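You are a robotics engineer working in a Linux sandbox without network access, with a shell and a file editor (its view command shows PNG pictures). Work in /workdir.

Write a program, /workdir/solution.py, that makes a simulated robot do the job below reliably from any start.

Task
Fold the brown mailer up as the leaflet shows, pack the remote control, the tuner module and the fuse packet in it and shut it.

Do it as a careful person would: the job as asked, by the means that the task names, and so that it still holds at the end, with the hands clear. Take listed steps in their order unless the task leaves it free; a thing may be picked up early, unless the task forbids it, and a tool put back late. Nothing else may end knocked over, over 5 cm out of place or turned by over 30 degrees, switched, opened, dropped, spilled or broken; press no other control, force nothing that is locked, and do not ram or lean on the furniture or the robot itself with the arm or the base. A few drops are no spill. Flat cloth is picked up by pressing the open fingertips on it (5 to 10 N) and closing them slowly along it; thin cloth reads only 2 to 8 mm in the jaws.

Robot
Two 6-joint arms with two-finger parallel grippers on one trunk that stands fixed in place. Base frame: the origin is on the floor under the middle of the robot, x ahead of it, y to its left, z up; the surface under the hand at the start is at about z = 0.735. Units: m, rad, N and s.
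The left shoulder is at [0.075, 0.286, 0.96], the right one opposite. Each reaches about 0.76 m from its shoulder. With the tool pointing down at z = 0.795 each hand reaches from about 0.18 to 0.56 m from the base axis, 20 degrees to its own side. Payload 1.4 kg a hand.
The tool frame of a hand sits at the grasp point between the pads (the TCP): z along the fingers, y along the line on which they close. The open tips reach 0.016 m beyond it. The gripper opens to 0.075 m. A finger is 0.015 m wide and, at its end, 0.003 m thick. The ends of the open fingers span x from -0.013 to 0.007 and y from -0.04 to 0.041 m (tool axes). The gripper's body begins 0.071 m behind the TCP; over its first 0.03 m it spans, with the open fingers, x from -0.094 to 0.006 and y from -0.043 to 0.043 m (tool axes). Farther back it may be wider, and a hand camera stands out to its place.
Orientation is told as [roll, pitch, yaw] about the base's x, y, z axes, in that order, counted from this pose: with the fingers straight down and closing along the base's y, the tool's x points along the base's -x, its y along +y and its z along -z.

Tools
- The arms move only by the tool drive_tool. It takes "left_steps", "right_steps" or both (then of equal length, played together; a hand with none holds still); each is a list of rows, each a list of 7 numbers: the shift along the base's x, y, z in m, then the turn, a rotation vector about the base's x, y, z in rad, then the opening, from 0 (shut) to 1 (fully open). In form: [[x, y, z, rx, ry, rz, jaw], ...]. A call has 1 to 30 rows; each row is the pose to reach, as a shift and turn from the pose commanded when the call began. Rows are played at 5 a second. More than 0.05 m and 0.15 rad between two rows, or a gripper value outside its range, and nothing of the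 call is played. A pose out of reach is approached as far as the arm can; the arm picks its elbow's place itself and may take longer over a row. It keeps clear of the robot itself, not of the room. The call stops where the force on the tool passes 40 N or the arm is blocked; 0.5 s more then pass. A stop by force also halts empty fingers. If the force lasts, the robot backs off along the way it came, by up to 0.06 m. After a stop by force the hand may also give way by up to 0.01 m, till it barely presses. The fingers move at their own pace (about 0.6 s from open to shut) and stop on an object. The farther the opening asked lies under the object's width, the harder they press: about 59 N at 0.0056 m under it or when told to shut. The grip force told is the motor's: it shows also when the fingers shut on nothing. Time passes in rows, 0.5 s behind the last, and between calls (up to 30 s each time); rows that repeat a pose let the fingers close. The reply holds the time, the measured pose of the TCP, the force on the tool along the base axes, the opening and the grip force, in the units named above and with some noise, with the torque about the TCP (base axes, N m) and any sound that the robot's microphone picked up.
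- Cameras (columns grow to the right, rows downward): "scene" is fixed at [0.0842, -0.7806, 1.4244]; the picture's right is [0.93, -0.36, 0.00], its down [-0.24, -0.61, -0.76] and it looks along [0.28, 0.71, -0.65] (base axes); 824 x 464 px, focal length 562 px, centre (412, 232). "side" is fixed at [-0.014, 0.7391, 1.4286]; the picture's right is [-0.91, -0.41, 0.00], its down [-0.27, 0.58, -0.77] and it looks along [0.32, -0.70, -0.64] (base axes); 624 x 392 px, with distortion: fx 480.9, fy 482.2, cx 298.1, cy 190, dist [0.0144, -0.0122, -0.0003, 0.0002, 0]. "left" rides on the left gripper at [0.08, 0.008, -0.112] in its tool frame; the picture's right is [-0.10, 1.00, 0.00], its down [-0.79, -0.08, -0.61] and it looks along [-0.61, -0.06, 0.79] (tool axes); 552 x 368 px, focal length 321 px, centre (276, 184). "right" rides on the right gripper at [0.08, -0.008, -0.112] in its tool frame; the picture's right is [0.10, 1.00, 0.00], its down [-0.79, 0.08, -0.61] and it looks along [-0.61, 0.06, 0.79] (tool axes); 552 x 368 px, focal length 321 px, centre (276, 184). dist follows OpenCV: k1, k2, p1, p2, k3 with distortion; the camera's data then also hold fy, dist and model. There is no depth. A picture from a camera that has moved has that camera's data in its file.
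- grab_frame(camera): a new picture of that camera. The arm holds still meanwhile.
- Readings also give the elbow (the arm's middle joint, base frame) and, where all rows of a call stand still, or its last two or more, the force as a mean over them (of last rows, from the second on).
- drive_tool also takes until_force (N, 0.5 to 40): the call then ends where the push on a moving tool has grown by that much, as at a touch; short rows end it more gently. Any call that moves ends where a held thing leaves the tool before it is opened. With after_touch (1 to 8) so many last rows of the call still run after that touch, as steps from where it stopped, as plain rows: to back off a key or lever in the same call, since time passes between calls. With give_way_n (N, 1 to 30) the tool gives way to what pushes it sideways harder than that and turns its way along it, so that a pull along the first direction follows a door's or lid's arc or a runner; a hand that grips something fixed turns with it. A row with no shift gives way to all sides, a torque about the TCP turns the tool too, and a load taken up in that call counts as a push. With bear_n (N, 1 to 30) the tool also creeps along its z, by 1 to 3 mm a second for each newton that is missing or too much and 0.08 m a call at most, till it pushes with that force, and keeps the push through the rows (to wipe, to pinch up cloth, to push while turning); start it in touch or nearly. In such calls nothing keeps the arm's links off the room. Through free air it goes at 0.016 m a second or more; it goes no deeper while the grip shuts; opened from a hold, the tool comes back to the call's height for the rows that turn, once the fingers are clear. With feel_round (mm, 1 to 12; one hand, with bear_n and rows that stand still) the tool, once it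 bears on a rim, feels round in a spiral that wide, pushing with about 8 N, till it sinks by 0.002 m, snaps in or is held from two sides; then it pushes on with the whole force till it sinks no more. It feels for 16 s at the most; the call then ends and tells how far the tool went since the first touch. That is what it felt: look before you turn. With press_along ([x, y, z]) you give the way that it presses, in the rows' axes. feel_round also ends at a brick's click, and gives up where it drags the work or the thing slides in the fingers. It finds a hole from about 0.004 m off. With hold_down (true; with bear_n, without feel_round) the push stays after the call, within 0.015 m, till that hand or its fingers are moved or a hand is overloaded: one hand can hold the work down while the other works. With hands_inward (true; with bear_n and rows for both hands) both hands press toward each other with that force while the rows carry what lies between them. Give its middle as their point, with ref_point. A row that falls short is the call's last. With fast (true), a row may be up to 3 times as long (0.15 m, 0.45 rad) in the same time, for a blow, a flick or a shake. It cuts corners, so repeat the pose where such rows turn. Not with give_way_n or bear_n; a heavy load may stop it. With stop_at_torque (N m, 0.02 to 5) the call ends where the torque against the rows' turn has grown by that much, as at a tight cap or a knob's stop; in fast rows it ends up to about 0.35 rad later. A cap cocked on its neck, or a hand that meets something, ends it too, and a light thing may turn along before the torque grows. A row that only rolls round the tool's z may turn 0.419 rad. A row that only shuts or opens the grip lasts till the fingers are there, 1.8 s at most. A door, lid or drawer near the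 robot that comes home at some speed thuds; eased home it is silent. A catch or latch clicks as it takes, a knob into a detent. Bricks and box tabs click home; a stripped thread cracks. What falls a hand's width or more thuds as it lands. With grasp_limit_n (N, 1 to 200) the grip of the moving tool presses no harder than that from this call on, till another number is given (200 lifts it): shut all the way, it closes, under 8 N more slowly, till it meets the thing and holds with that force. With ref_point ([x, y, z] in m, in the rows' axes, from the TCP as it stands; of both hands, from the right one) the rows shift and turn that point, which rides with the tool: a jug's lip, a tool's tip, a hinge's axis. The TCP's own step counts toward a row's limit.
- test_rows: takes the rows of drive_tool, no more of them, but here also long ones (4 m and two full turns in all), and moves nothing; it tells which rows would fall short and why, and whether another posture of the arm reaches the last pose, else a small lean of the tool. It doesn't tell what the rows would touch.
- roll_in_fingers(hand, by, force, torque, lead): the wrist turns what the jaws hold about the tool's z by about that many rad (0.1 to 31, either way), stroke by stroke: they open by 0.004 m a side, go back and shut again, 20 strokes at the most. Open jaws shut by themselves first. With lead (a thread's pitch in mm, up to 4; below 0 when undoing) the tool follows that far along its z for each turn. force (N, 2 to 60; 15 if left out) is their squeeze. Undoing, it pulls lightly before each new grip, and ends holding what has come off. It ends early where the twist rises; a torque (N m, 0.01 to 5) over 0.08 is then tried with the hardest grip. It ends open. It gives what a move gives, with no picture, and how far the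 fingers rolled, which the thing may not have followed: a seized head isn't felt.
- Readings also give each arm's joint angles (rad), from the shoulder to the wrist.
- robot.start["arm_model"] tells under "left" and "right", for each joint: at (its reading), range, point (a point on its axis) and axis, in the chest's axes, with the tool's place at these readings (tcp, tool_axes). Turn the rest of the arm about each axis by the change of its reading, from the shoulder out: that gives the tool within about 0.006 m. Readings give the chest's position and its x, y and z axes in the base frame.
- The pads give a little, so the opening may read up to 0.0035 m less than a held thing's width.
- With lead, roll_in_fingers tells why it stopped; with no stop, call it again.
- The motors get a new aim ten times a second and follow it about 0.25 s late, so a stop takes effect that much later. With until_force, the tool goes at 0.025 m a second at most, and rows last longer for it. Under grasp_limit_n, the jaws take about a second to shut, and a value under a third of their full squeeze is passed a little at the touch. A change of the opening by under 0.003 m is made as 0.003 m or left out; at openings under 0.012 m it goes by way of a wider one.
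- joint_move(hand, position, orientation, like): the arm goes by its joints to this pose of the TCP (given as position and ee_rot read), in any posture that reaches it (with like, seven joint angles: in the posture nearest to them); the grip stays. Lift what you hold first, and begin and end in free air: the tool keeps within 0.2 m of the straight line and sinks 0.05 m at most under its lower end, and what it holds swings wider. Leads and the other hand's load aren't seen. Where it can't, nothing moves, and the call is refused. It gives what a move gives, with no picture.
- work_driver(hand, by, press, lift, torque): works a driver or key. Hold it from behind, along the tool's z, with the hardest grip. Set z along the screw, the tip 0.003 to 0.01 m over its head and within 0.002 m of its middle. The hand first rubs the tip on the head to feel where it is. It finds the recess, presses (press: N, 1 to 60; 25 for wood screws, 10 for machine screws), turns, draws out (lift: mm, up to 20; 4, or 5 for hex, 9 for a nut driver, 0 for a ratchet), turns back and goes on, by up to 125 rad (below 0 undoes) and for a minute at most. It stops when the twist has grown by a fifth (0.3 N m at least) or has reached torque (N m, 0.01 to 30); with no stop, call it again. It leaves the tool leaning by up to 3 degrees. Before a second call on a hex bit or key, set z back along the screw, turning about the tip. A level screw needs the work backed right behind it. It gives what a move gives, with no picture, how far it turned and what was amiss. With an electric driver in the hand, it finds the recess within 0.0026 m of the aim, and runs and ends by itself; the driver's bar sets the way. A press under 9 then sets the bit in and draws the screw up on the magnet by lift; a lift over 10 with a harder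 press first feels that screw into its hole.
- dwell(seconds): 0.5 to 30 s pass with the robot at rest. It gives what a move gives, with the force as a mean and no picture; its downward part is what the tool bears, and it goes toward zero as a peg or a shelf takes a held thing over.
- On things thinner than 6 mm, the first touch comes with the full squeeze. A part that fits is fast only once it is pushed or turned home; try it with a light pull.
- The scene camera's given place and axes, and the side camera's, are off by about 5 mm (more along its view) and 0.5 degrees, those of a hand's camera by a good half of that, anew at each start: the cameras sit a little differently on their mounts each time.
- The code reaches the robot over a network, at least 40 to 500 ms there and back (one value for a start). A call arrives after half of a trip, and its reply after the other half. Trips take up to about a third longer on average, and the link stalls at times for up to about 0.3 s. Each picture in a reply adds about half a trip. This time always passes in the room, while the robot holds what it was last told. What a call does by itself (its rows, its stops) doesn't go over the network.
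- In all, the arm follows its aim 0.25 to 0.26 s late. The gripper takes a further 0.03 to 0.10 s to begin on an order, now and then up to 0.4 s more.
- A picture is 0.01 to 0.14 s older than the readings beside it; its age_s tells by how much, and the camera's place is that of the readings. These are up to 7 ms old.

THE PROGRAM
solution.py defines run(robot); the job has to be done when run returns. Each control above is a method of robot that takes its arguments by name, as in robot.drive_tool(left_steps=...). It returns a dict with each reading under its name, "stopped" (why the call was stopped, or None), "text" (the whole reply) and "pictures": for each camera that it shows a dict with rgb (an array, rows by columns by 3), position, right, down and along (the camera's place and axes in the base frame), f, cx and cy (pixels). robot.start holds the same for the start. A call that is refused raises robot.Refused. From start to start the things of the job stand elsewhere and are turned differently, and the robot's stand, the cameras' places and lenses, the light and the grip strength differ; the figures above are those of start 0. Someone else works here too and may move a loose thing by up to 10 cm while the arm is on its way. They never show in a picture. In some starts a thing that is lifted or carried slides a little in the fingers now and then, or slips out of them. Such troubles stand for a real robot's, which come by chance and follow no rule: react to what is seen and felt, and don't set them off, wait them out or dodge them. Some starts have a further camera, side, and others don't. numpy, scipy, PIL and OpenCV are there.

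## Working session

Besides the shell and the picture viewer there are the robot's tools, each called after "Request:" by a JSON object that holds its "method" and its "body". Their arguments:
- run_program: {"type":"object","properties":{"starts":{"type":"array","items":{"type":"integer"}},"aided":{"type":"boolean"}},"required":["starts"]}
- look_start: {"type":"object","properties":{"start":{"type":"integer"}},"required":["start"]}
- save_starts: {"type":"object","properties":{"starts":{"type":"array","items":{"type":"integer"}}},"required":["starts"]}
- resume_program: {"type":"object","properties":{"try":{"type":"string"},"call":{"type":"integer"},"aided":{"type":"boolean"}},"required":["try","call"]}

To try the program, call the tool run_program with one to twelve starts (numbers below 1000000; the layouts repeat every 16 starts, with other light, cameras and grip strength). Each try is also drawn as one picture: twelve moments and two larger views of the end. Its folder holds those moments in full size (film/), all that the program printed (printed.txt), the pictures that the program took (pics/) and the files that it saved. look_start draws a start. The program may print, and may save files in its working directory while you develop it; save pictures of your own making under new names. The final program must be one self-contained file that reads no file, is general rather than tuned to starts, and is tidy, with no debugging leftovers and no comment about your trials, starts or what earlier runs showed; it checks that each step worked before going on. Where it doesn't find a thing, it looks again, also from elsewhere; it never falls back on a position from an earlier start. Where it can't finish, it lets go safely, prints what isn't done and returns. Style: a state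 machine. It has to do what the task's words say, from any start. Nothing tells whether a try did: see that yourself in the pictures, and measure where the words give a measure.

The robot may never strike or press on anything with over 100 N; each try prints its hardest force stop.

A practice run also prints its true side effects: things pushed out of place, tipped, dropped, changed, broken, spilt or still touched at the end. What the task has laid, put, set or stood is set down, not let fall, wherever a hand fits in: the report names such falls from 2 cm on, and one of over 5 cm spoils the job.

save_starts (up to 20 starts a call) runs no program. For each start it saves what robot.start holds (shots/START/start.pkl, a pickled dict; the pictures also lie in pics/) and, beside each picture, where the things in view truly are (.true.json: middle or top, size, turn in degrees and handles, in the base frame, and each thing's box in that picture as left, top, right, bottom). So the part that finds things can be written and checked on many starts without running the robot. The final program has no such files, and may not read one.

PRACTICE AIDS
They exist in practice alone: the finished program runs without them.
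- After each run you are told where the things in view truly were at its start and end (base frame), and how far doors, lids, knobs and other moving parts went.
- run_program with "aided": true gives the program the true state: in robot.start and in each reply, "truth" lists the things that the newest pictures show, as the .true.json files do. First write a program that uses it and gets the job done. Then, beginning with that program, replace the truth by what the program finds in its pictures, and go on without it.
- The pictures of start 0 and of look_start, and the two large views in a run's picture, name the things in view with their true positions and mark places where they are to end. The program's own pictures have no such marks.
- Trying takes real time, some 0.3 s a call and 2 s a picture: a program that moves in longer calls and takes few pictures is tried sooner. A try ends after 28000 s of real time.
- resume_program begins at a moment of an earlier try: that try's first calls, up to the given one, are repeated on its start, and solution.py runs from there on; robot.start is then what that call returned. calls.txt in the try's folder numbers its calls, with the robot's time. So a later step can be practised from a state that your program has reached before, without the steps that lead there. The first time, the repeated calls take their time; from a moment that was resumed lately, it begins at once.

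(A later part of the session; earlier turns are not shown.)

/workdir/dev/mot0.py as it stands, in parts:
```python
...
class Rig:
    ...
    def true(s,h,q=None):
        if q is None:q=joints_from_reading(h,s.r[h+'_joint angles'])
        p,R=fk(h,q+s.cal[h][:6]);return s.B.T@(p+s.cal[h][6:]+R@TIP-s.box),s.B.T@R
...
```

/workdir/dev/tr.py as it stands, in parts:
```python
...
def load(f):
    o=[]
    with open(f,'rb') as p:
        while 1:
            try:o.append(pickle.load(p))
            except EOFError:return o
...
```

```bash
cd /workdir/dev && cat sur.py st.py s1.py s2.py film.py exp6.py exp5.py
```

```text
"""Surrogate physics for working out motions."""
import numpy as np,mujoco,cv2,pickle,json,glob,sys,os
exec(open('/workdir/dev/kin.py').read());exec(open('/workdir/dev/model.py').read())
LONG={'front':'front wall','back':'back wall','lid':'lid','flap':'tuck flap'}
for h in HANDS: LONG.update({h+' front ear':h+' front ear',h+' back ear':h+' back ear',h+' wing':h+' lid wing',h+' outer':h+' outer wall',h+' top':h+' wall top',h+' inner':h+' inner wall'})
ITEMS={'remote control':(.042,.146,.09,'.8 .8 .8'),'tuner module':(.046,.092,.05,'1 1 .9'),'fuse packet':(.04,.062,.02,'.2 .3 .8')}
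def S(v): return ' '.join('%.5f'%x for x in np.ravel(v))
def layout(n):
    return {t['name']:t for f in sorted(glob.glob(f'/workdir/shots/{n%16}/pics/*.true.json')) for t in json.load(open(f))['things']}
def xml(T,mu):
    c=T['brown mailer']['centre'];A=[];X=[];E=[];U=[]
    def panel(n):
        par,pt,ax,out=PANELS[n];o=out.copy()
        if 'inner' in n:o[:,1]=np.clip(o[:,1],-.2435,.2435)
        A.append(f'<mesh name="{n}" vertex="{S([o+[0,0,.0015],o-[0,0,.0015]])}"/>')
        j=f'<joint name="{n}" pos="{S(pt)}" axis="{S(ax)}" range="-.5 {1.75 if "top" in n or "inner" in n else 3.0}" damping=".002" armature="2e-5"/>' if par else '<freejoint name="box"/>'
        return f'<body name="{n}" '+(f'pos="{c[0]} {c[1]} .746" euler="0 0 {np.radians(T["brown mailer"]["yaw"]+90)}"' if not par else '')+f'>{j}<geom type="mesh" mesh="{n}" density="150" friction="{mu[0]}" rgba=".8 .6 .4 1"/>'+''.join(panel(k) for k in PANELS if PANELS[k][0]==n)+'</body>'
    B=panel('base')
    for h in HANDS:
        for a,b in(('outer','front'),('outer','back'),('wing','back')):X.append(f'<exclude body1="{h} {a}" body2="{b}"/>')
        ct=f'contype="{2 if h=="left" else 4}" conaffinity="{5 if h=="left" else 3}" mass="0" rgba="{".3 .4 .3" if h=="left" else ".3 .3 .45"} 1"';F=''
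        for s in(1,-1):
            def ring(z,x0,x1,t):return[(x,s*y,z) for x in(x0,x1) for y in(0,t)]
            A.append(f'<mesh name="{h}t{s}" vertex="{S(ring(.016,-.006,.007,.003)+ring(-.018,-.02,.008,.006))}"/><mesh name="{h}u{s}" vertex="{S(np.array(ring(-.018,-.02,.008,.005)+ring(-.055,-.045,.008,.021)+ring(-.07,-.05,.008,.021))+[0,s*.001,0])}"/>')
            F+=f'<body name="{h} finger{s}" gravcomp="1"><inertial pos="0 0 0" mass=".05" diaginertia="1e-5 1e-5 1e-5"/><joint name="{h}f{s}" type="slide" axis="0 {s} 0" range="-.002 .038" armature="2" damping="100"/><geom type="mesh" mesh="{h}t{s}" friction="{mu[1]}" priority="1" {ct}/><geom type="mesh" mesh="{h}u{s}" friction="{mu[1]}" priority="1" {ct}/></body>'
        E.append(f'<joint joint1="{h}f1" joint2="{h}f-1" solref=".004 1"/>')
        def body(i,pos,ax,m,com,geo):return f'<body name="{h} link{i}" pos="{pos}" gravcomp="1"><inertial pos="{com}" mass="{m}" diaginertia=".002 .002 .002"/><joint name="{h}{i}" axis="{ax}" armature="{.032 if i<3 else .002}" solreffriction=".004 1" solimpfriction=".999 .999 .001"/>'+''.join(f'<geom {g} {ct}/>' for g in geo)
        B+=body(0,f'.06 {.3*SIDE[h]} .96','0 0 1',.2,'0 0 0',[])+body(1,'.02 0 0','0 1 0',1.47,'0 0 .132',['type="capsule" group="3" fromto="0 0 0 0 0 .264" size=".035"'])+body(2,'0 0 .264','0 1 0',.98,'.12 0 .03',['type="capsule" group="3" fromto=".04 0 .06 .245 0 .06" size=".035"'])+body(3,'.245 0 .06','0 1 0',.47,'0 0 -.05',['type="capsule" fromto="0 0 0 .07 0 -.074" size=".033"'])+body(4,'0 0 -.074','1 0 0',.4,'0 0 0',['type="cylinder" size=".033 .04"'])+body(5,'0 0 0','0 0 1',.4,'0 0 -.08',['type="cylinder" pos="0 0 -.05" size=".035 .02"'])
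        B+=f'<body name="{h} palm" pos="-.044 0 -.1663" quat="0 0 1 0"><geom type="box" pos="-.044 0 -.086" size=".05 .044 .015" {ct}/><body name="{h} camera"><geom type="box" pos=".092 0 -.128" euler="0 -.66 0" size=".021 .021 .018" {ct}/><geom type="capsule" fromto="0 0 -.11 .08 0 -.14" size=".01" {ct}/></body>{F}</body>'+'</body>'*6
        U+=[f'<position joint="{h}{i}" kp="{80 if i<3 else 10}" kv="{5 if i<3 else 1.5}"/>' for i in range(6)]+[f'<position joint="{h}f1" kp="40000" forcerange="-100 100"/>']
    for n,(w,l,m,col) in ITEMS.items():
        t=T[n];B+=f'<body name="{n}" pos="{S(t["centre"])}" euler="0 0 {np.radians(t["yaw"])}"><freejoint name="{n}"/><geom type="box" size="{w/2} {l/2} .008" mass="{m}" friction=".6" rgba="{col} 1"/></body>'
    return f'''<mujoco><compiler angle="radian"/><option timestep=".002" integrator="implicitfast" cone="elliptic" impratio="20"><flag multiccd="enable"/></option><default><geom solref=".004 1" solimp=".99 .999 .001"/></default><asset>{"".join(A)}</asset><worldbody>
<geom type="box" pos="{c[0]+.08} {c[1]} .726" size=".235 .43 .02" friction="{mu[2]}" rgba=".45 .45 .45 1"/><geom type="box" pos="{c[0]+.3} 0 .715" size=".455 .8 .02" rgba=".5 .4 .3 1"/>{B}</worldbody><contact>{"".join(X)}</contact><equality>{"".join(E)}</equality><actuator>{"".join(U)}</actuator></mujoco>'''
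BALLS=np.array([(.092,0,-.128,.03),(0,.04,.005,.012),(0,-.04,.005,.012),(-.044,0,-.12,.04)]+[(x,y,-.06,.018) for x in(-.004,-.028,-.05) for y in(-.056,.056)]+[(x,y,-.086,.02) for x in(-.005,-.044,-.083) for y in(-.034,0,.034)])
def balls(h,q):
    pts,ax,p,R=chain(h,q)
    return np.vstack([BALLS[:,:3]@R.T+p,pts[4],pts[4]+.07*ax[4],pts[3],.7*pts[3]+.3*pts[2]]),np.append(BALLS[:,3],[.04,.038,.045,.045])
def clearance(cmd):
    B={h:balls(h,cmd[h]) for h in HANDS};o={}
    for h,(P,r) in B.items():o[h+'-body']=min((np.hypot(np.maximum(P[:,0]-.14,0),np.maximum(abs(P[:,2]-.825)-.03,0))-r).min(),(np.hypot(P[:,0],P[:,1])-.06-r).min())
    (P,r),(Q,t)=B.values();o['arms']=(np.linalg.norm(P[:,None]-Q,axis=2)-r[:,None]-t).min()
    return o
class Sim:
    Refused=KeyError
    def __init__(s,n=0,mu=eval(os.environ.get('MU','(.5,.8,.5)')),k=float(os.environ.get('K',.6)),seed=0,click=.05,shift=None):
        T=layout(n);s.rng=np.random.default_rng(seed);s.k=k;s.click=click
        if shift is not None:
            d=np.array(shift)-T['brown mailer']['centre'][:2]
            for t in T.values():
                if 'centre' in t:t['centre'][:2]=(t['centre'][:2]+d).tolist()
        s.m=m=mujoco.MjModel.from_xml_string(xml(T,mu));s.d=d=mujoco.MjData(m)
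        s.start=pickle.load(open(f'/workdir/shots/{n%16}/start.pkl','rb'))
        s.qa={h:m.joint(h+'0').qposadr[0] for h in HANDS};s.va={h:m.joint(h+'0').dofadr[0] for h in HANDS};s.ua={'left':0,'right':7}
        s.cn=list(LONG);s.cq=np.array([m.joint(n).qposadr[0] for n in s.cn]);s.cv=np.array([m.joint(n).dofadr[0] for n in s.cn]);s.latched=set()
        s.cj=np.array([m.joint(n).id for n in s.cn]);s.peak=np.full(len(s.cn),.173)
        s.My=np.array([k*np.ptp(PANELS[n][3]@PANELS[n][2])*(1.8 if PANELS[n][2][1] else 1.4) for n in s.cn]);m.dof_damping[s.cv]=.03*s.My
        s.cmd={};s.gap={};s.fr={h:1+.12*s.rng.standard_normal(6) for h in HANDS};s.frames=[];s.every=0;s.touch=set();s.views=[(-125,35,.55)];s.sound=''
        for h in HANDS:s.put(h,joints_from_reading(h,s.start[h+'_joint angles']),.075)
        s.hist=[];s.wait(.2);s.start.update(s.reply())
    def put(s,h,q,g):
        s.d.qpos[s.qa[h]:s.qa[h]+8]=[*q,g/2,g/2];s.d.ctrl[s.ua[h]:s.ua[h]+7]=[*q,g/2];s.cmd[h]=q;s.gap[h]=g;s.hist=[]
    def setbox(s,ang,rest=None,pose=None):
        for n,a in ang.items():
            i=s.cq[s.cn.index(n)];s.d.qpos[i]=np.radians(a);s.m.qpos_spring[i]=np.radians((rest or {}).get(n,a));s.peak[s.cn.index(n)]=.173+s.m.qpos_spring[i]/.55
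        if pose is not None:s.d.qpos[:7]=[pose[0],pose[1],.746,np.cos(pose[2]/2),0,0,np.sin(pose[2]/2)]
    def q(s,h):return s.d.qpos[s.qa[h]:s.qa[h]+6].copy()
    def tick(s):
        m,d=s.m,s.d;s.hist=(s.hist+[(dict(s.cmd),dict(s.gap))])[-8:];c,g=s.hist[0]
        for h in HANDS:
            u=s.ua[h];d.ctrl[u:u+6]=c[h];d.ctrl[u+6]+=np.clip((g[h]/2 if g[h]>1e-4 else -.002)-d.ctrl[u+6],-.00125,.00125);v=s.va[h]
            load=abs(d.actuator_force[u:u+6]+d.qfrc_gravcomp[v:v+6])
            m.dof_frictionloss[v:v+6]=(np.array([.73,.9,.9,.25,.2,.2])+np.array([0,.17,.17,0,0,0])*load)*s.fr[h]
        q=d.qpos[s.cq];r=m.qpos_spring[s.cq];o=q-r;s.peak=np.maximum(s.peak,abs(q));m.jnt_stiffness[s.cj]=s.My/(.09+.48*s.peak)
        m.qpos_spring[s.cq]=r+np.sign(o)*(np.maximum(abs(o)-.09-.48*abs(q),0)+.004*np.maximum(np.minimum(abs(o),.09+.48*abs(q))-.116-.333*abs(q),0))
        for h in HANDS:
            i=[s.cn.index(h+x) for x in(' outer',' top',' inner')];a=q[i];y=.098+.071*np.cos(a[0])+.007*np.cos(a[:2].sum())+.069*np.cos(a.sum())
            if a.sum()>4.3 and y>.088 and h not in s.latched:s.latched.add(h);s.sound+=' a click'
            if h in s.latched:m.qpos_spring[s.cq[i]]=np.pi/2;m.jnt_stiffness[s.cj[i]]=5.;m.dof_damping[s.cv[i]]=.05
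        mujoco.mj_step(m,d,10)
        for b in m.geom_bodyid[d.contact.geom]:
            n=[m.body(x).name for x in b]
            if any(w in n[0]+n[1] for w in('link','palm','camera')) or all('finger' in x for x in n):s.touch.add('/'.join(n))
        if s.every and round(d.time/.02)%round(s.every/.02)==0:s.snap()
    def wait(s,t):
        for _ in range(round(t/.02)):s.tick()
    def angles(s):return dict(zip(s.cn,np.degrees(s.d.qpos[s.cq])))
    def force(s,h):
        F=np.zeros(3);f=np.zeros(6)
        for i,c in enumerate(s.d.contact):
            for k,sg in((0,-1),(1,1)):
                if s.m.body(s.m.geom_bodyid[c.geom[k]]).name.startswith(h+' finger'):mujoco.mj_contactForce(s.m,s.d,i,f);F+=sg*c.frame.reshape(3,3).T@f[:3]
        return F
    def reply(s,stopped=None):
        r={'t':s.d.time,'stopped':stopped,'text':'t:'+('\nsound:'+s.sound if s.sound else '')+('\nTOUCH '+str(s.touch) if s.touch else '')};s.touch=set();s.sound=''
        for h in HANDS:
            q=s.q(h)+.0022*np.clip((s.cmd[h]-s.q(h))/.005,-1,1);k=SIDE[h]
            r.update({h+'_joint angles':[-k*q[0],q[1],0,q[2]+np.pi/2,q[3]+np.pi/2,k*q[4]+np.pi/2,k*q[5]],h+'_finger_gap':2*s.d.qpos[s.qa[h]+6],h+'_contact_force':s.force(h),h+'_gripper_force':0})
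        r['truth']=[{'name':'brown mailer '+LONG[n],'now':a} for n,a in s.angles().items()]
        for n,b in[('brown mailer','base')]+[(n,n) for n in ITEMS]:
            B=s.d.body(b);R=B.xmat.reshape(3,3);r['truth'].append({'name':n,'centre':(B.xpos+[0,0,.001*(b=='base')]).tolist(),'yaw':np.degrees(np.arctan2(R[1,0],R[0,0]))-90*(b=='base'),'tilt':np.degrees(np.arccos(min(R[2,2],1)))})
        return r
    def drive_tool(s,left_steps=None,right_steps=None,grasp_limit_n=None,**k):
        st={h:x for h,x in zip(HANDS,(left_steps,right_steps)) if x};P={h:fk(h,s.cmd[h]) for h in st};s.wait(.14);near={}
        if grasp_limit_n:
            for h in st:s.m.actuator_forcerange[s.ua[h]+6]=[-2*min(grasp_limit_n,50),100]
        for i in range(len(next(iter(st.values())))):
            a=dict(s.cmd);b={h:ik(h,P[h][0]+st[h][i][:3],rexp(st[h][i][3:6])@P[h][1]) for h in st}
            for h in st:
                if b[h] is None:b[h]=a[h];s.sound+=' out of reach'
                s.gap[h]=st[h][i][6]*.075
            for n,c in clearance({**a,**b}).items():
                if c<min(.012,near.get(n,(1,))[0]/1e3 if n in near else 1):near[n]=(round(c*1e3),i+1)
            for u in range(10):
                for h in st:s.cmd[h]=a[h]+(b[h]-a[h])*(u+1)/10
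                s.tick()
        if near:s.touch.add(str(near))
        s.wait(.5);r=s.reply();s.wait(.14);return r
    def joint_move(s,hand,position,orientation,**k):
        a=s.cmd[hand];b=ik(hand,np.array(position),Rot.from_euler('xyz',orientation).as_matrix()@DOWN)
        for u in range(25):s.cmd[hand]=a+(b-a)*(u+1)/25;s.tick()
        s.wait(.5);return s.reply()
    def dwell(s,seconds):s.wait(seconds);return s.reply()
    def test_rows(s,**k):return {'text':'','stopped':None}
    def grab_frame(s,camera):s.wait(.3);return {**s.reply(),'pictures':s.start['pictures']}
    def snap(s,tag=''):s.frames.append((s.d.qpos.copy(),'%.1f %s'%(s.d.time,tag)))
    def render(s,qpos,view,W=330,H=250,tag=''):
        m=s.m;d=mujoco.MjData(m);d.qpos[:]=qpos;mujoco.mj_kinematics(m,d);az,el=np.radians(view[:2])
        z=-np.array([np.cos(az)*np.cos(el),np.sin(az)*np.cos(el),np.sin(el)]);x=unit(np.cross(z,[0,0,1]));y=np.cross(z,x);C=qpos[:3]+(view[3] if len(view)>3 else [0,0,.06])-z*view[2]
        u,v=np.meshgrid(np.arange(W)-W/2,np.arange(H)-H/2);V=z+(u[...,None]*x+v[...,None]*y)/(1.15*W);g=np.zeros(W*H,np.int32);D=np.zeros(W*H);N=np.zeros(W*H*3)
        mujoco.mj_multiRay(m,d,C,V.ravel(),np.array([1,1,1,0,0,0],np.uint8),1,-1,g,D,N,W*H,10.)
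        im=(m.geom_rgba[g,:3]*(.55+.6*np.clip(N.reshape(-1,3)@unit(-z+[.3,.2,.8]),-.3,1))[:,None]*255).clip(0,255);im[g<0]=230;im=im.reshape(H,W,3).astype(np.uint8);g=g.reshape(H,W)
        im[1:][g[1:]!=g[:-1]]//=2;im[:,1:][g[:,1:]!=g[:,:-1]]//=2;im=im[...,::-1].copy();cv2.putText(im,tag,(3,13),0,.45,(0,0,255),1);return im
    def film(s,name='/workdir/v.png',n=12,t0=0,t1=1e9,views=None,cols=4):
        F=[f for f in s.frames if t0<=float(f[1].split()[0])<=t1];views=views or s.views
        F=[F[i] for i in np.unique(np.linspace(0,len(F)-1,n).round().astype(int))]
        I=[s.render(q,v,tag=t) for q,t in F for v in views];I+=[I[0]*0]*(-len(I)%cols)
        cv2.imwrite(name,np.vstack([np.hstack(I[i:i+cols]) for i in range(0,len(I),cols)]))
if __name__=='__main__':
    import time
    for n in range(16):
        T=layout(n);c=np.array(T['brown mailer']['centre'][:2])
        print(n,c,[(k[:4],((T[k]['centre'][:2]-c)*1e3).round().astype(int).tolist(),T[k]['yaw']) for k in ITEMS if k in T])
    s=Sim(0);t=time.time();s.wait(2);print(time.time()-t);s.snap();s.setbox({'front':90,'back':90,'left back ear':90,'right outer':90,'right top':45,'right inner':45});s.snap();t=time.time();s.film(views=[(-125,35,.55),(-90,10,.9)]);print(time.time()-t)
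"""Runs the steps in the surrogate."""
from sur import *
import inspect,copy
for f in('vis','arm','ops','dbg'):exec(compile(open(f'/workdir/dev/{f}.py').read(),f,'exec'))
class J(Job):
    noise=0
    def see(s,*a,**k):
        r=s.rig.robot;g=s.rig;N=r._r.rng.standard_normal
        g.pose=r.pose()+s.noise*N(3)*[1e-3,1e-3,.005];s.angles.update({k:t['now']+s.noise*N() for k,t in r.T.items() if 'now' in t});note(g,inspect.stack()[1].function)
def setup(n=0,noise=0,out=sys.stdout,**k):
    sim=Sim(n,**k);sim.every=.2;g=Rig(Spy(sim,out));j=J(g);j.noise=noise;g.pose=g.robot.pose()
    for h,a in g.arms.items():a.errors[6:9]=noise*1e-3*sim.rng.standard_normal(3);g.resync(h)
    j.park(HANDS,0)
    return sim,g,j
from st import *
sim,g,j=setup(int(sys.argv[1]))
try:
    H='left' if g.pose[1]>0 else 'right';W=OTHER[H]
    j.front_wall();j.front_ear(W);j.park(HANDS);j.hold(W,20,30);j.front_ear(H);j.park(HANDS)
    j.back_ears(HANDS);j.raise_back('left');j.roll_side('right')
    j.go('left',Way(gap=.03,rows=2));j.park('left');j.see();j.roll_side('left')
finally: pickle.dump(sim.frames,open('/tmp/frames.pkl','wb'))
from st import *
exec(open(sys.argv[1]).read())
sim,g,j=setup(int(sys.argv[2]));j.offset=0
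try: body(g.robot,g,j,int(sys.argv[3]))
finally: pickle.dump(sim.frames,open('/tmp/frames.pkl','wb'))
from sur import *
s=Sim(int(os.environ.get('N',8)));s.frames=pickle.load(open('/tmp/frames.pkl','rb'));a=sys.argv
s.film(t0=float(a[1]),t1=float(a[2]),n=int(a[3]),views=eval(a[4]) if len(a)>4 else [(-140,30,.5)])
import traceback
def tpry(j,tag,hands,hinge,inward,length,R,down,push,top=55):
    g=j.rig;r=g.robot;H=[hands] if hands in HANDS else hands;o=[]
    def rec(): o.append(' '.join(mm((g.at(h)[0]-g.at(h,True)[0])*[1,SIDE[h],1]) for h in H))
    def edge(a): return hinge+length*(Z*np.sin(a)-inward*np.cos(a))-.002*inward+sole(R)
    st=edge(0)-.01*inward
    try:
        g.go(hands,Way(st+.035*Z,R,0,speed=.25,swing=True),Way(st+.01*Z),Way(st,force=-down*Z,speed=.05));rec()
        g.go(hands,Way(edge(0),force=down*(inward-Z),speed=.04),Way(force=push*inward-down/2*Z),Way(force=push*inward));rec()
        g.go(hands,*[Way(edge(a),force=push*(inward*np.cos(a)-Z*np.sin(a))+.7*Z,speed=.05) for a in np.radians(np.linspace(0,top,6)[1:])]);rec()
        g.go(hands,Way(edge(np.radians(top))-.015*inward),Way(edge(.6)-.02*inward))
    except Trouble as e: o.append(str(e))
    if r.p:g.look(H[0])
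    r.say(tag,down,push,*o,mm(r.pose()-j.p0),r.angles())
def body(r,g,j,v):
    j.p0=r.pose();j.park(HANDS,0)
    V=[(-12,0,2,5),(-12,0,4,7),(-22,0,4,5),(0,0,4,7),(-12,25,4,7),(-22,0,4,8),(-12,0,4,4),(-22,25,4,6)]
    H,W=('right','left') if v%2 else HANDS;k=v*3
    for hands in ([HANDS] if v<2 else (H,W)):
        if v>=2: j.hold(OTHER[hands],60,50)
        for tag,hinge,L in(('wing',at(190,87,0),.062),('ear',at(86,95,0),.051),('inner',at(0,173,0),.071)):
            a,b,down,push=V[k%8];k+=1
            if tag=='wing':b=30
            tpry(j,f'{tag} {a} {b}',hands,hinge,-Y,L,across(a,b),down,push)
        j.park(HANDS)
    j.cams=(W,);j.see()
    j.hold(H,88,60)
    a,b,down,push=[(-20,10,4,6),(-20,25,4,6),(-12,10,4,6)][v%3]
    tpry(j,f'front {a} {b}',W,at(-56.5,45,0),X,.0705,along(b,a),down,push)
    j.see();j.overfold_front(W,168);j.see()
    j.go(W,Way(at(-80,50,62)),*[Way(on("front", at(-112, 50, -3), {"front": a})) for a in(100,130,150,168)],Way(force=-8*Z,rows=3));j.see();g.take(r.dwell(seconds=4))
    j.go(W,*[Way(on("front", at(-112, 50, -3), {"front": a})) for a in(150,130,100)],Way(at(-80, 50, 62)), Way(at(-85, 110, 90)));j.see()
    j.front_ear(W)
def run(robot):
    r,g,j,key=begin(robot)
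    try: body(r,g,j,[(367,-20),(361,-5),(360,5),(361,-2),(367,-70)].index(key))
    except Trouble as e: r.say('trouble',e,[f.name for f in traceback.extract_tb(e.__traceback__)][1:-2])
import re,traceback
def probe(g,tag,poses):
    k={}
    for h,P in poses.items():
        p0,R0=fk(h,g.arms[h].command);k[h+'_steps']=[[*(p-R@TIP-p0),*rlog(R@R0.T),0.] for p,R in P]
    try:t=g.robot.test_rows(**k)['text']
    except Exception as e:t=str(e)
    g.robot.dump('probe',(tag,poses,t));m=re.search(r'row \d+[^)\n]*',t);g.robot.say(tag,m.group(0) if m else t[:60])
def run(robot):
    r,g,j,key=begin(robot)
    try:
        if key==(367,-20):
            j.park(HANDS,0)
            for n,R in(('c0',across()),('c30',across(0,30)),('c55',across(0,55)),('l0',along()),('l30',along(0,30)),('l85',along(0,85))):
                for z in(.76,.82,.88):
                    probe(g,(n,z),{'left':[(np.array([.40-.008*i,.03,z]),R) for i in range(30)]})
            for n,R in(('c0',across()),('c30',across(0,30)),('c55',across(0,55)),('c30o',across(30,0)),('l0',along()),('l28o',along(28,0))):
                for x in(.34,.46):
                    W=[Way(np.array([x,.16-.005*i,.8]),R) for i in range(30)]
                    probe(g,(n,x),{'left':[(w.p,w.R) for w in W],'right':[(w.mirrored().p,w.mirrored().R) for w in W]})
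            j.cams=('left',);j.back_ears(HANDS)
            face=lambda a,off=3,**k:Way(on("left back ear", at(86, 134, -off), {"left back ear": a}), speed=0.09,**k)
            for w in(8,20):
                g.go(HANDS,*[face(a) for a in(90,120,150,172)],Way(force=-3*Z));g.take(r.dwell(seconds=w));g.go(HANDS,*[face(a,6) for a in(150,120,90,65)]);j.see()
            for low in(45,0):
                g.go(HANDS,Way(at(86,120,70)),Way(at(86,66,70),across(25)),Way(at(86,66,42)),*[face(a,-6) for a in np.linspace(95,low,4)],Way(force=-3*Z*(low==0)));j.see()
                g.go(HANDS,*[face(a,-9) for a in np.linspace(low,110,4)],Way(at(86,66,70)));j.see()
            return
        H='left' if g.pose[1]>0 else 'right';W=OTHER[H]
        j.front_wall()
        if key in((361,-5),(412,-28)):
            j.go(W,Way(at(-80,50,62)),*[Way(on("front", at(-112, 45, -3), {"front": a})) for a in(100,130,150,168)],Way(force=-8*Z,rows=3));j.see();g.take(r.dwell(seconds=4))
            j.go(W,*[Way(on("front", at(-112, 45, -3), {"front": a})) for a in(150,130,100)],Way(at(-80, 50, 62)), Way(at(-85, 110, 90)));j.see()
        j.front_ear(W);j.park(HANDS);j.hold(W,20,30);j.front_ear(H);j.park(HANDS);j.see()
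        j.back_ears(HANDS);j.raise_back('left');j.roll_side('right')
        j.go('left',Way(gap=.03,rows=2));j.park('left');j.see();j.roll_side('left')
        j.go(HANDS,Way(gap=.03,rows=2));j.park(HANDS);j.see()
    except Trouble as e: r.say('trouble',e,[f.name for f in traceback.extract_tb(e.__traceback__)][1:-2]);j.see()
```

```bash
cd /workdir/dev && cat vis.py tr.py; ls /workdir /workdir/runs /workdir/start0/pics
```

```text
# ---------------------------------------------------------------- pictures of the flat blank
from scipy.ndimage import gaussian_filter1d
from scipy.optimize import least_squares

BOARD_Z = 0.746
CARD = 0.003
OUTLINE = 1e-3 * np.array([
    (-127, 11), (-127, 95), (-124, 95), (-124, 121), (-109, 146), (-62, 146), (-59, 143), (-59, 98), (-57, 98),
    (-57, 169), (-52.7, 169), (-52.7, 176), (-50, 244), (-39, 244), (-38, 247), (-20, 247), (-19, 244), (19, 244),
    (20, 247), (38, 247), (39, 244), (50, 244), (52.7, 176), (52.7, 169), (57, 169), (57, 98), (59, 98), (59, 143),
    (62, 146), (109, 146), (124, 121), (124, 95), (127, 95), (129, 88), (131.5, 102), (138, 115), (155, 135),
    (176, 149), (207, 149), (230, 87), (237, 87), (237, 83), (283, 83), (295, 78), (301, 65), (301, 0)])
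FINGER = 1e-3 * np.array([(8, 0, 15), (-6, 0, 15), (8, 2, 15), (-6, 2, 15), (10, 23, -53), (10, 23, -75),
                          (10, 0, -75), (-60, 0, -75), (-60, 23, -75)])
PALM = 1e-3 * np.array([(x, y, z) for x in (12, -94) for y in (-62, 62) for z in (-64, -100)])
SEEN_TIP = np.array([0.0055, 0.0380, 0.0125])


class View:
    """A picture with its camera; for a hand's camera also the pixels that the gripper hides."""

    def __init__(self, picture):
        self.rgb = picture["rgb"]
        self.C = np.array(picture["position"], float)
        u, _, v = np.linalg.svd(np.array([picture["right"], picture["down"], picture["along"]], float).T)
        self.R = u @ v
        self.f = np.array([picture["f"], picture.get("fy", picture["f"])], float)
        self.c = np.array([picture["cx"], picture["cy"]], float) - 0.5
        self.dist = np.array(picture.get("dist", np.zeros(5)), float)
        self.smooth = cv2.GaussianBlur(self.rgb.astype(np.float32), (0, 0), 0.7)
        self.brown = self.smooth[..., 0] - self.smooth[..., 2]
        self.free = np.ones(self.rgb.shape[:2], np.float32)

    def project(self, P):
        X = (P - self.C) @ self.R
        xy = X[..., :2] / np.maximum(X[..., 2:], 1e-3)
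        r2 = np.minimum((xy ** 2).sum(-1, keepdims=True), 1.5)
        return xy * (1 + self.dist[0] * r2 + self.dist[1] * r2 ** 2) * self.f + self.c

    def ray(self, uv):
        xy = (np.asarray(uv, float) - self.c) / self.f
        return np.concatenate([xy, np.ones_like(xy[..., :1])], -1) @ self.R.T

    @staticmethod
    def sample(image, uv):
        return cv2.remap(image, np.clip(uv, -1e4, 1e4).astype(np.float32), None, cv2.INTER_LINEAR)

    def hide(self, points, margin):
        hull = cv2.convexHull(np.clip(self.project(points), -5e3, 5e3).round().astype(np.int32))
        cv2.fillConvexPoly(self.free, hull, 0)
        cv2.polylines(self.free, [hull], True, 0, 2 * margin)

    def hide_gripper(self, p, R, gap, margin):
        for s in (1, -1):
            self.hide(((FINGER + [0, gap / 2, 0]) * [1, s, 1]) @ R.T + p, margin)
        self.hide(PALM @ R.T + p, margin)


def outline_points():
    """Points along the flat blank's rim with their outward normals, without the narrow cuts."""
    points, normals = [], []
    for s in (1, -1):
        rim = OUTLINE * [1, s]
        for a, b in zip(rim[:-1], rim[1:]):
            length, t = np.linalg.norm(b - a), unit(b - a)
            for u in np.arange(0.003, length - 0.002, 0.004):
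                p = a + t * u
                if not (0.056 < abs(p[0]) < 0.0605 and abs(p[1]) < 0.152):
                    points.append([p[0], p[1], CARD])
                    normals.append([-s * t[1], s * t[0], 0])
    return np.array(points), np.array(normals)


RIM, RIM_NORMAL = outline_points()


def place(pose):
    """Origin and axes of the mailer's frame for a pose (x, y, yaw)."""
    return np.array([pose[0], pose[1], BOARD_Z]), rz(pose[2])


def search_blank(views, centre, reach, yaws):
    """Best pose of the flat blank within reach of centre, and how much of its rim shows there."""
    cell, half = 0.003, 112
    n = half + int(reach / cell)
    gx, gy = np.meshgrid(*[c + cell * np.arange(-n, n + 1) for c in centre], indexing="ij")
    ground = np.stack([gx, gy, np.full_like(gx, BOARD_Z + CARD)], -1)
    contrast = 0
    for view in views:
        uv = view.project(ground)
        free = (view.sample(view.free, uv) > 0.99).astype(np.float32)
        tint = view.sample(view.brown / (view.smooth[..., 0] + 60), uv)
        around = cv2.GaussianBlur(tint * free, (0, 0), 4) / (cv2.GaussianBlur(free, (0, 0), 4) + 1e-4)
        contrast = contrast + np.tanh((tint - around) / 0.06) * free
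    best = (-1, None)
    for yaw in yaws:
        rim = np.vstack([OUTLINE, OUTLINE[::-1] * [1, -1]]) @ rz(yaw)[:2, :2].T
        shape = np.zeros((2 * half + 1,) * 2, np.float32)
        cv2.fillPoly(shape, [((rim[:, ::-1] / cell + half) * 16).round().astype(np.int32)], 1, shift=4)
        shape -= cv2.GaussianBlur(shape, (0, 0), 3)
        score = cv2.matchTemplate(contrast, shape / np.abs(shape).sum(), cv2.TM_CCORR)
        i, j = np.unravel_index(score.argmax(), score.shape)
        if score[i, j] > best[0]:
            best = (score[i, j], np.array([gx[i + half, 0], gy[0, j + half], yaw]))
    return best[1], best[0]


def fit_camera(view, pose, reaches, loose=(0.03, 0.1)):
    """Moves the view's camera till the flat blank's rim fits; gives the fit's information matrix or None."""
    origin, B = place(pose)
    P, N = RIM @ B.T + origin, RIM_NORMAL @ B.T
    prior, moved = np.diag(np.repeat(loose, 3) ** -2.0), np.zeros(6)
    for reach in reaches:
        uv = view.project(P)
        n = (view.project(P + 1e-4 * np.cross(N, [0, 0, 1])) - uv)[:, ::-1] * [1, -1]
        n /= np.linalg.norm(n, axis=1, keepdims=True) + 1e-12
        n *= np.sign(((view.project(P + 1e-4 * N) - uv) * n).sum(1, keepdims=True))
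        s = np.arange(-reach - 1, reach + 1.01, 0.25)
        line = uv[:, None] + n[:, None] * s[:, None]
        free = view.sample(view.free, line) > 0.99
        free = cv2.erode(free.astype(np.uint8), np.ones((1, 13), np.uint8))
        drop = -4 * gaussian_filter1d(view.sample(view.brown, line), 2.5, axis=1, order=1) * free
        k = (drop * np.exp(-0.3 * (s / reach) ** 2)).argmax(1)
        strength, shown = drop[np.arange(len(k)), k], free[:, len(s) // 2] > 0
        if shown.sum() < 40:
            return None
        ok = shown & (np.abs(s[k]) < reach) & (strength > max(2.0, 0.4 * np.percentile(strength[shown], 75)))
        shifts = [np.broadcast_to(e, P.shape) for e in np.eye(3)] + [np.cross(e, P - view.C) for e in np.eye(3)]
        J = np.array([((view.project(P - 1e-5 * d) - uv) * n).sum(1) * 1e5 for d in shifts]).T[ok]
        miss, step, scale = s[k][ok], np.zeros(6), max(reach / 5, 0.5)
        for spread in (3, 2, 1, 1):
            w = 1 / (1 + ((miss - J @ step) / (spread * scale)) ** 2) / (2.5 * scale) ** 2
            info = J.T @ (J * w[:, None]) + prior
            step = np.linalg.solve(info, J.T @ (w * miss) - prior @ moved)
        moved += step
        view.C, view.R = view.C + step[:3], rexp(step[3:]) @ view.R
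    good = (np.abs(miss - J @ step) < 1.0).sum()
    return info if good > max(60, 0.4 * shown.sum()) else None


def find_tips(views, mount_p, mount_R):
    """Where a hand's camera sits in its tool frame, from the open fingertips in several of its pictures."""
    card = np.max([v.brown / np.percentile(v.brown, 90) for v in views], axis=0)
    view, rows, aims = views[0], [], []
    for s in (1, -1):
        tip = SEEN_TIP * [1, s, 1]
        X = (np.array([tip, tip + [-0.006, 0.002 * s, -0.02]]) - mount_p) @ mount_R
        near, root = X[:, :2] / X[:, 2:] * view.f + view.c
        t = unit(near - root)
        a, b = np.meshgrid(np.arange(-45, 30, 0.25), np.arange(-35, 35.1, 0.5), indexing="ij")
        uv = near + a[..., None] * t + b[..., None] * [t[1], -t[0]]
        patch = View.sample(card, uv)
        labels = cv2.connectedComponents((patch < 0.55 * np.median(patch[-120:])).astype(np.uint8))[1]
        counts = np.bincount(labels[0], minlength=2)[1:]
        finger = labels == counts.argmax() + 1
        end = np.nonzero(finger.any(1))[0]
        if counts.max() == 0 or not 60 < end[-1] < len(patch) - 8:
            return None
        apex = uv[end[-1] - 6][finger[end[-1] - 6]].mean(0) + 1.5 * t
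        d = unit(mount_R @ np.append((apex - view.c) / view.f, 1))
        rows.append(np.eye(3) - np.outer(d, d))
        aims.append(rows[-1] @ tip)
    found = np.linalg.lstsq(np.vstack(rows), np.concatenate(aims), rcond=None)[0]
    return found if np.linalg.norm(found - mount_p) < 0.014 else None
import pickle,glob,sys,numpy as np
from kin import *
np.set_printoptions(precision=0,suppress=True,linewidth=200)
def load(f):
    o=[]
    with open(f,'rb') as p:
        while 1:
            try:o.append(pickle.load(p))
            except EOFError:return o
def calls(d):
    cmd={};q={}
    for n,k,r in load(d+'/log.pkl'):
        if n in('note','grab_frame','test_rows'):continue
        new={h:joints_from_reading(h,r[h+'_joint angles']) for h in HANDS}
        if n=='joint_move': cmd[k['hand']]=(np.array(k['position']),Rot.from_euler('xyz',k['orientation']).as_matrix()@DOWN)
        if n=='drive_tool':
            for h in HANDS:
                if h+'_steps' in k:
                    p0,R0=cmd[h];P=[(p0+s[:3],rexp(s[3:6])@R0) for s in k[h+'_steps']]
                    bad=r['stopped'] or 'out of reach' in r['text']
                    if not bad: yield h,q[h],np.array([ik(h,*cmd[h])]+[ik(h,*x) for x in P]),new[h],r
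                    cmd[h]=fk(h,new[h]) if bad else P[-1]
        q=new
if __name__=='__main__':
  for d in sys.argv[1:]:
    for h,q0,C,q1,r in calls(d):
        pts,ax,p,R=chain(h,q1)
        print('%3.0f'%r['t'],h[0],'cmd-q',(C[-1]-q1)*1e3,'last',(C[-1]-C[-2])*1e3,'moved',(q1-q0)*1e3,'g',gravity_torque(pts,ax,R)[1:5]*10,'z%.0f'%((p[2]-.761)*1e3),np.array(r['left_contact_force']),np.array(r['left_position'])*1e3)
/workdir:
dev
m_scene.png
pics
runs
shots
solution.py
start0
t1.py
t2.py
v.png
v2.png

/workdir/runs:
002_start0
003_start0
003_start8
004_start8
006_start11
006_start12
006_start13
006_start5
006_start7
006_start8
007_start0
007_start11
007_start12
007_start13
007_start5
007_start6
007_start7
007_start8
008_start0
008_start11
008_start12
008_start5
008_start8
009_start11
009_start12
009_start13
009_start14
009_start8
010_start11
010_start12
010_start13
010_start8
011_start11
011_start12
011_start13
011_start14
011_start8

/workdir/start0/pics:
000_left.json
000_left.png
000_right.json
000_right.png
000_scene.json
000_scene.png
000_side.json
000_side.png
```

View /workdir/start0/pics/000_scene.png

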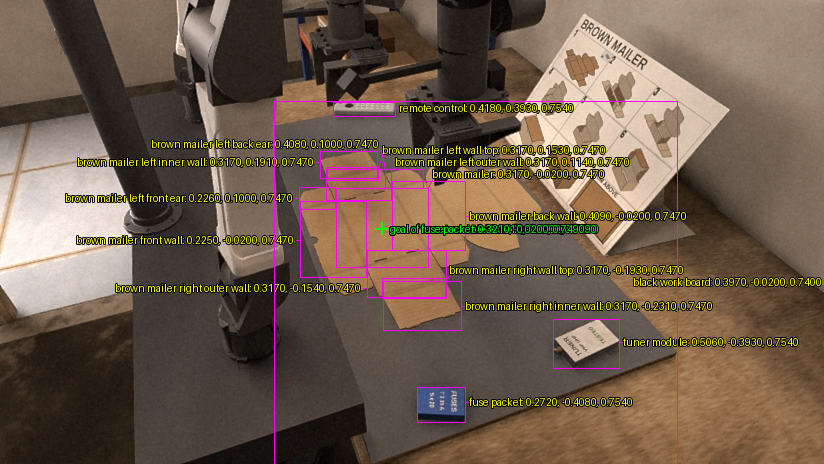

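```bash
cd /workdir
python3 - <<'E'
import json
for t in json.load(open('shots/8/pics/000_scene.true.json'))['things'][:6]: print(t)
E
cat runs/011_start8/log.txt | cut -c1-170; ls runs/011_start8; head -5 runs/011_start8/calls.txt | cut -c1-200
```

```text
{'name': 'brown mailer', 'centre': [0.36, 0.005, 0.747], 'size': [0.196, 0.113, 0.003], 'yaw': -90.0, 'tilt': 0, 'foot_top_z': [0.746, 0.749], 'box': [398, 197, 474, 263]}
{'name': 'remote control', 'centre': [0.419, 0.387, 0.754], 'size': [0.042, 0.146, 0.016], 'yaw': -159.0, 'tilt': 0, 'foot_top_z': [0.746, 0.762], 'box': [333, 332, 366, 422]}
{'name': 'brown mailer inside', 'top': [0.364, 0.005, 0.749], 'size': [0.152, 0.086], 'yaw': -90.0}
{'name': 'tuner module', 'centre': [0.575, -0.282, 0.754], 'size': [0.046, 0.092, 0.016], 'yaw': 179.0, 'tilt': 0, 'foot_top_z': [0.746, 0.762], 'box': [360, 135, 388, 158]}
{'name': 'fuse packet', 'centre': [0.358, -0.346, 0.754], 'size': [0.04, 0.062, 0.016], 'yaw': -142.0, 'tilt': 0, 'foot_top_z': [0.746, 0.762], 'box': [453, 134, 479, 152]}
{'name': 'brown mailer left front ear', 'centre': [0.269, 0.124, 0.747], 'handles': [[0.273, 0.144, 0.747]], 'moves': 'turns', 'axis': [1.0, 0.01, 0.0], 'pivot': [0.267, 0.099, 0.747], 'now': -0.0, 'shut_open': [90.0, 0.0], 'box': [457, 262, 497, 286]}
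13 offset (-8,10,0)
17 body l(-1,1,-4)F(3,-1,-0) r(1,2,-1)F(3,-0,0) (360,5,0) 0 
22 pressed l(-0,1,-3)F(3,-0,0) r(-4,-6,-2)F(0,-1,25) (361,5,0) 0 
38 gap 73.7 l(-2,1,-4)F(2,0,0) r(-4,-6,-2)F(-0,0,26) (360,5,0) 0 
40 roll -12 gap 73.2 l(-1,1,-4)F(2,-2,-0) r(-2,-5,-2)F(-1,-1,26) (360,5,0) 0 front=14
42 roll -28 gap 69.9 l(-1,1,-4)F(2,-1,-0) r(-2,-3,-1)F(-1,-1,27) (360,5,0) 0 front=32
45 span l(-2,1,-4)F(2,0,-0) r(-2,1,-1)F(0,2,-1) (360,5,1) 0 front=11
49 pressed l(-2,1,-3)F(1,-0,0) r(-6,-9,-2)F(-1,-2,28) (361,5,0) 0 
65 gap 70.6 l(-2,2,-3)F(1,-0,0) r(-5,-10,-2)F(-0,-0,26) (360,5,0) 0 
66 roll -12 gap 69.9 l(-2,2,-3)F(1,1,0) r(-4,-8,-2)F(-0,-2,27) (360,5,0) 0 front=26
68 roll -28 gap 66.2 l(-2,2,-4)F(1,-1,-1) r(-3,-6,-2)F(-1,-1,26) (361,5,0) 0 front=42
72 span l(-2,2,-3)F(2,0,0) r(-2,1,-2)F(2,2,-0) (361,5,1) 0 front=15
76 pressed l(-2,2,-3)F(2,-0,0) r(-6,-7,-2)F(-1,-0,27) (361,5,0) 0 
92 gap 70.9 l(-2,1,-3)F(2,-0,0) r(-4,-6,-1)F(-2,-0,27) (361,5,0) 0 
93 roll -12 gap 69.9 l(-2,1,-3)F(1,-0,0) r(-3,-5,-2)F(-1,-1,26) (361,5,0) 0 front=31
95 roll -28 gap 64.7 l(-2,1,-3)F(2,-1,1) r(-4,-3,-2)F(-1,0,26) (362,6,0) 0 front=47
99 span l(-2,1,-3)F(2,-1,-1) r(-2,2,-2)F(2,2,-1) (362,6,1) 0 front=19
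112 top l(-7,5,-8)F(-0,1,22) r(17,4,-0)F(-3,-1,1) (361,6,0) 0 front=12
114 over120 l(-7,5,-8)F(-2,1,22) r(13,-9,-2)F(-2,-1,0) (362,6,0) 0 
115 over135 l(-7,5,-8)F(-1,1,22) r(11,-7,-5)F(-1,-1,0) (362,6,0) 0 
116 over150 l(-7,5,-8)F(-0,2,23) r(-0,-10,-11)F(-2,-1,0) (362,6,0) 0 
117 over168 l(-7,5,-8)F(-1,0,22) r(-13,-11,-14)F(-2,-0,1) (362,6,0) 0 
123 over l(-7,5,-8)F(-0,1,21) r(-14,-11,-15)F(-1,-1,6) (362,6,0) 0 
126 over l(-7,5,-8)F(-1,0,22) r(-3,2,-2)F(2,2,-1) (362,6,0) 0 
calls.txt
film
film.png
log.pkl
log.txt
pics
printed.txt
solution.py
1 0.9 s joint_move
2 1.7 s joint_move
3 3.8 s drive_tool
4 3.9 s grab_frame
5 4.2 s grab_frame
```

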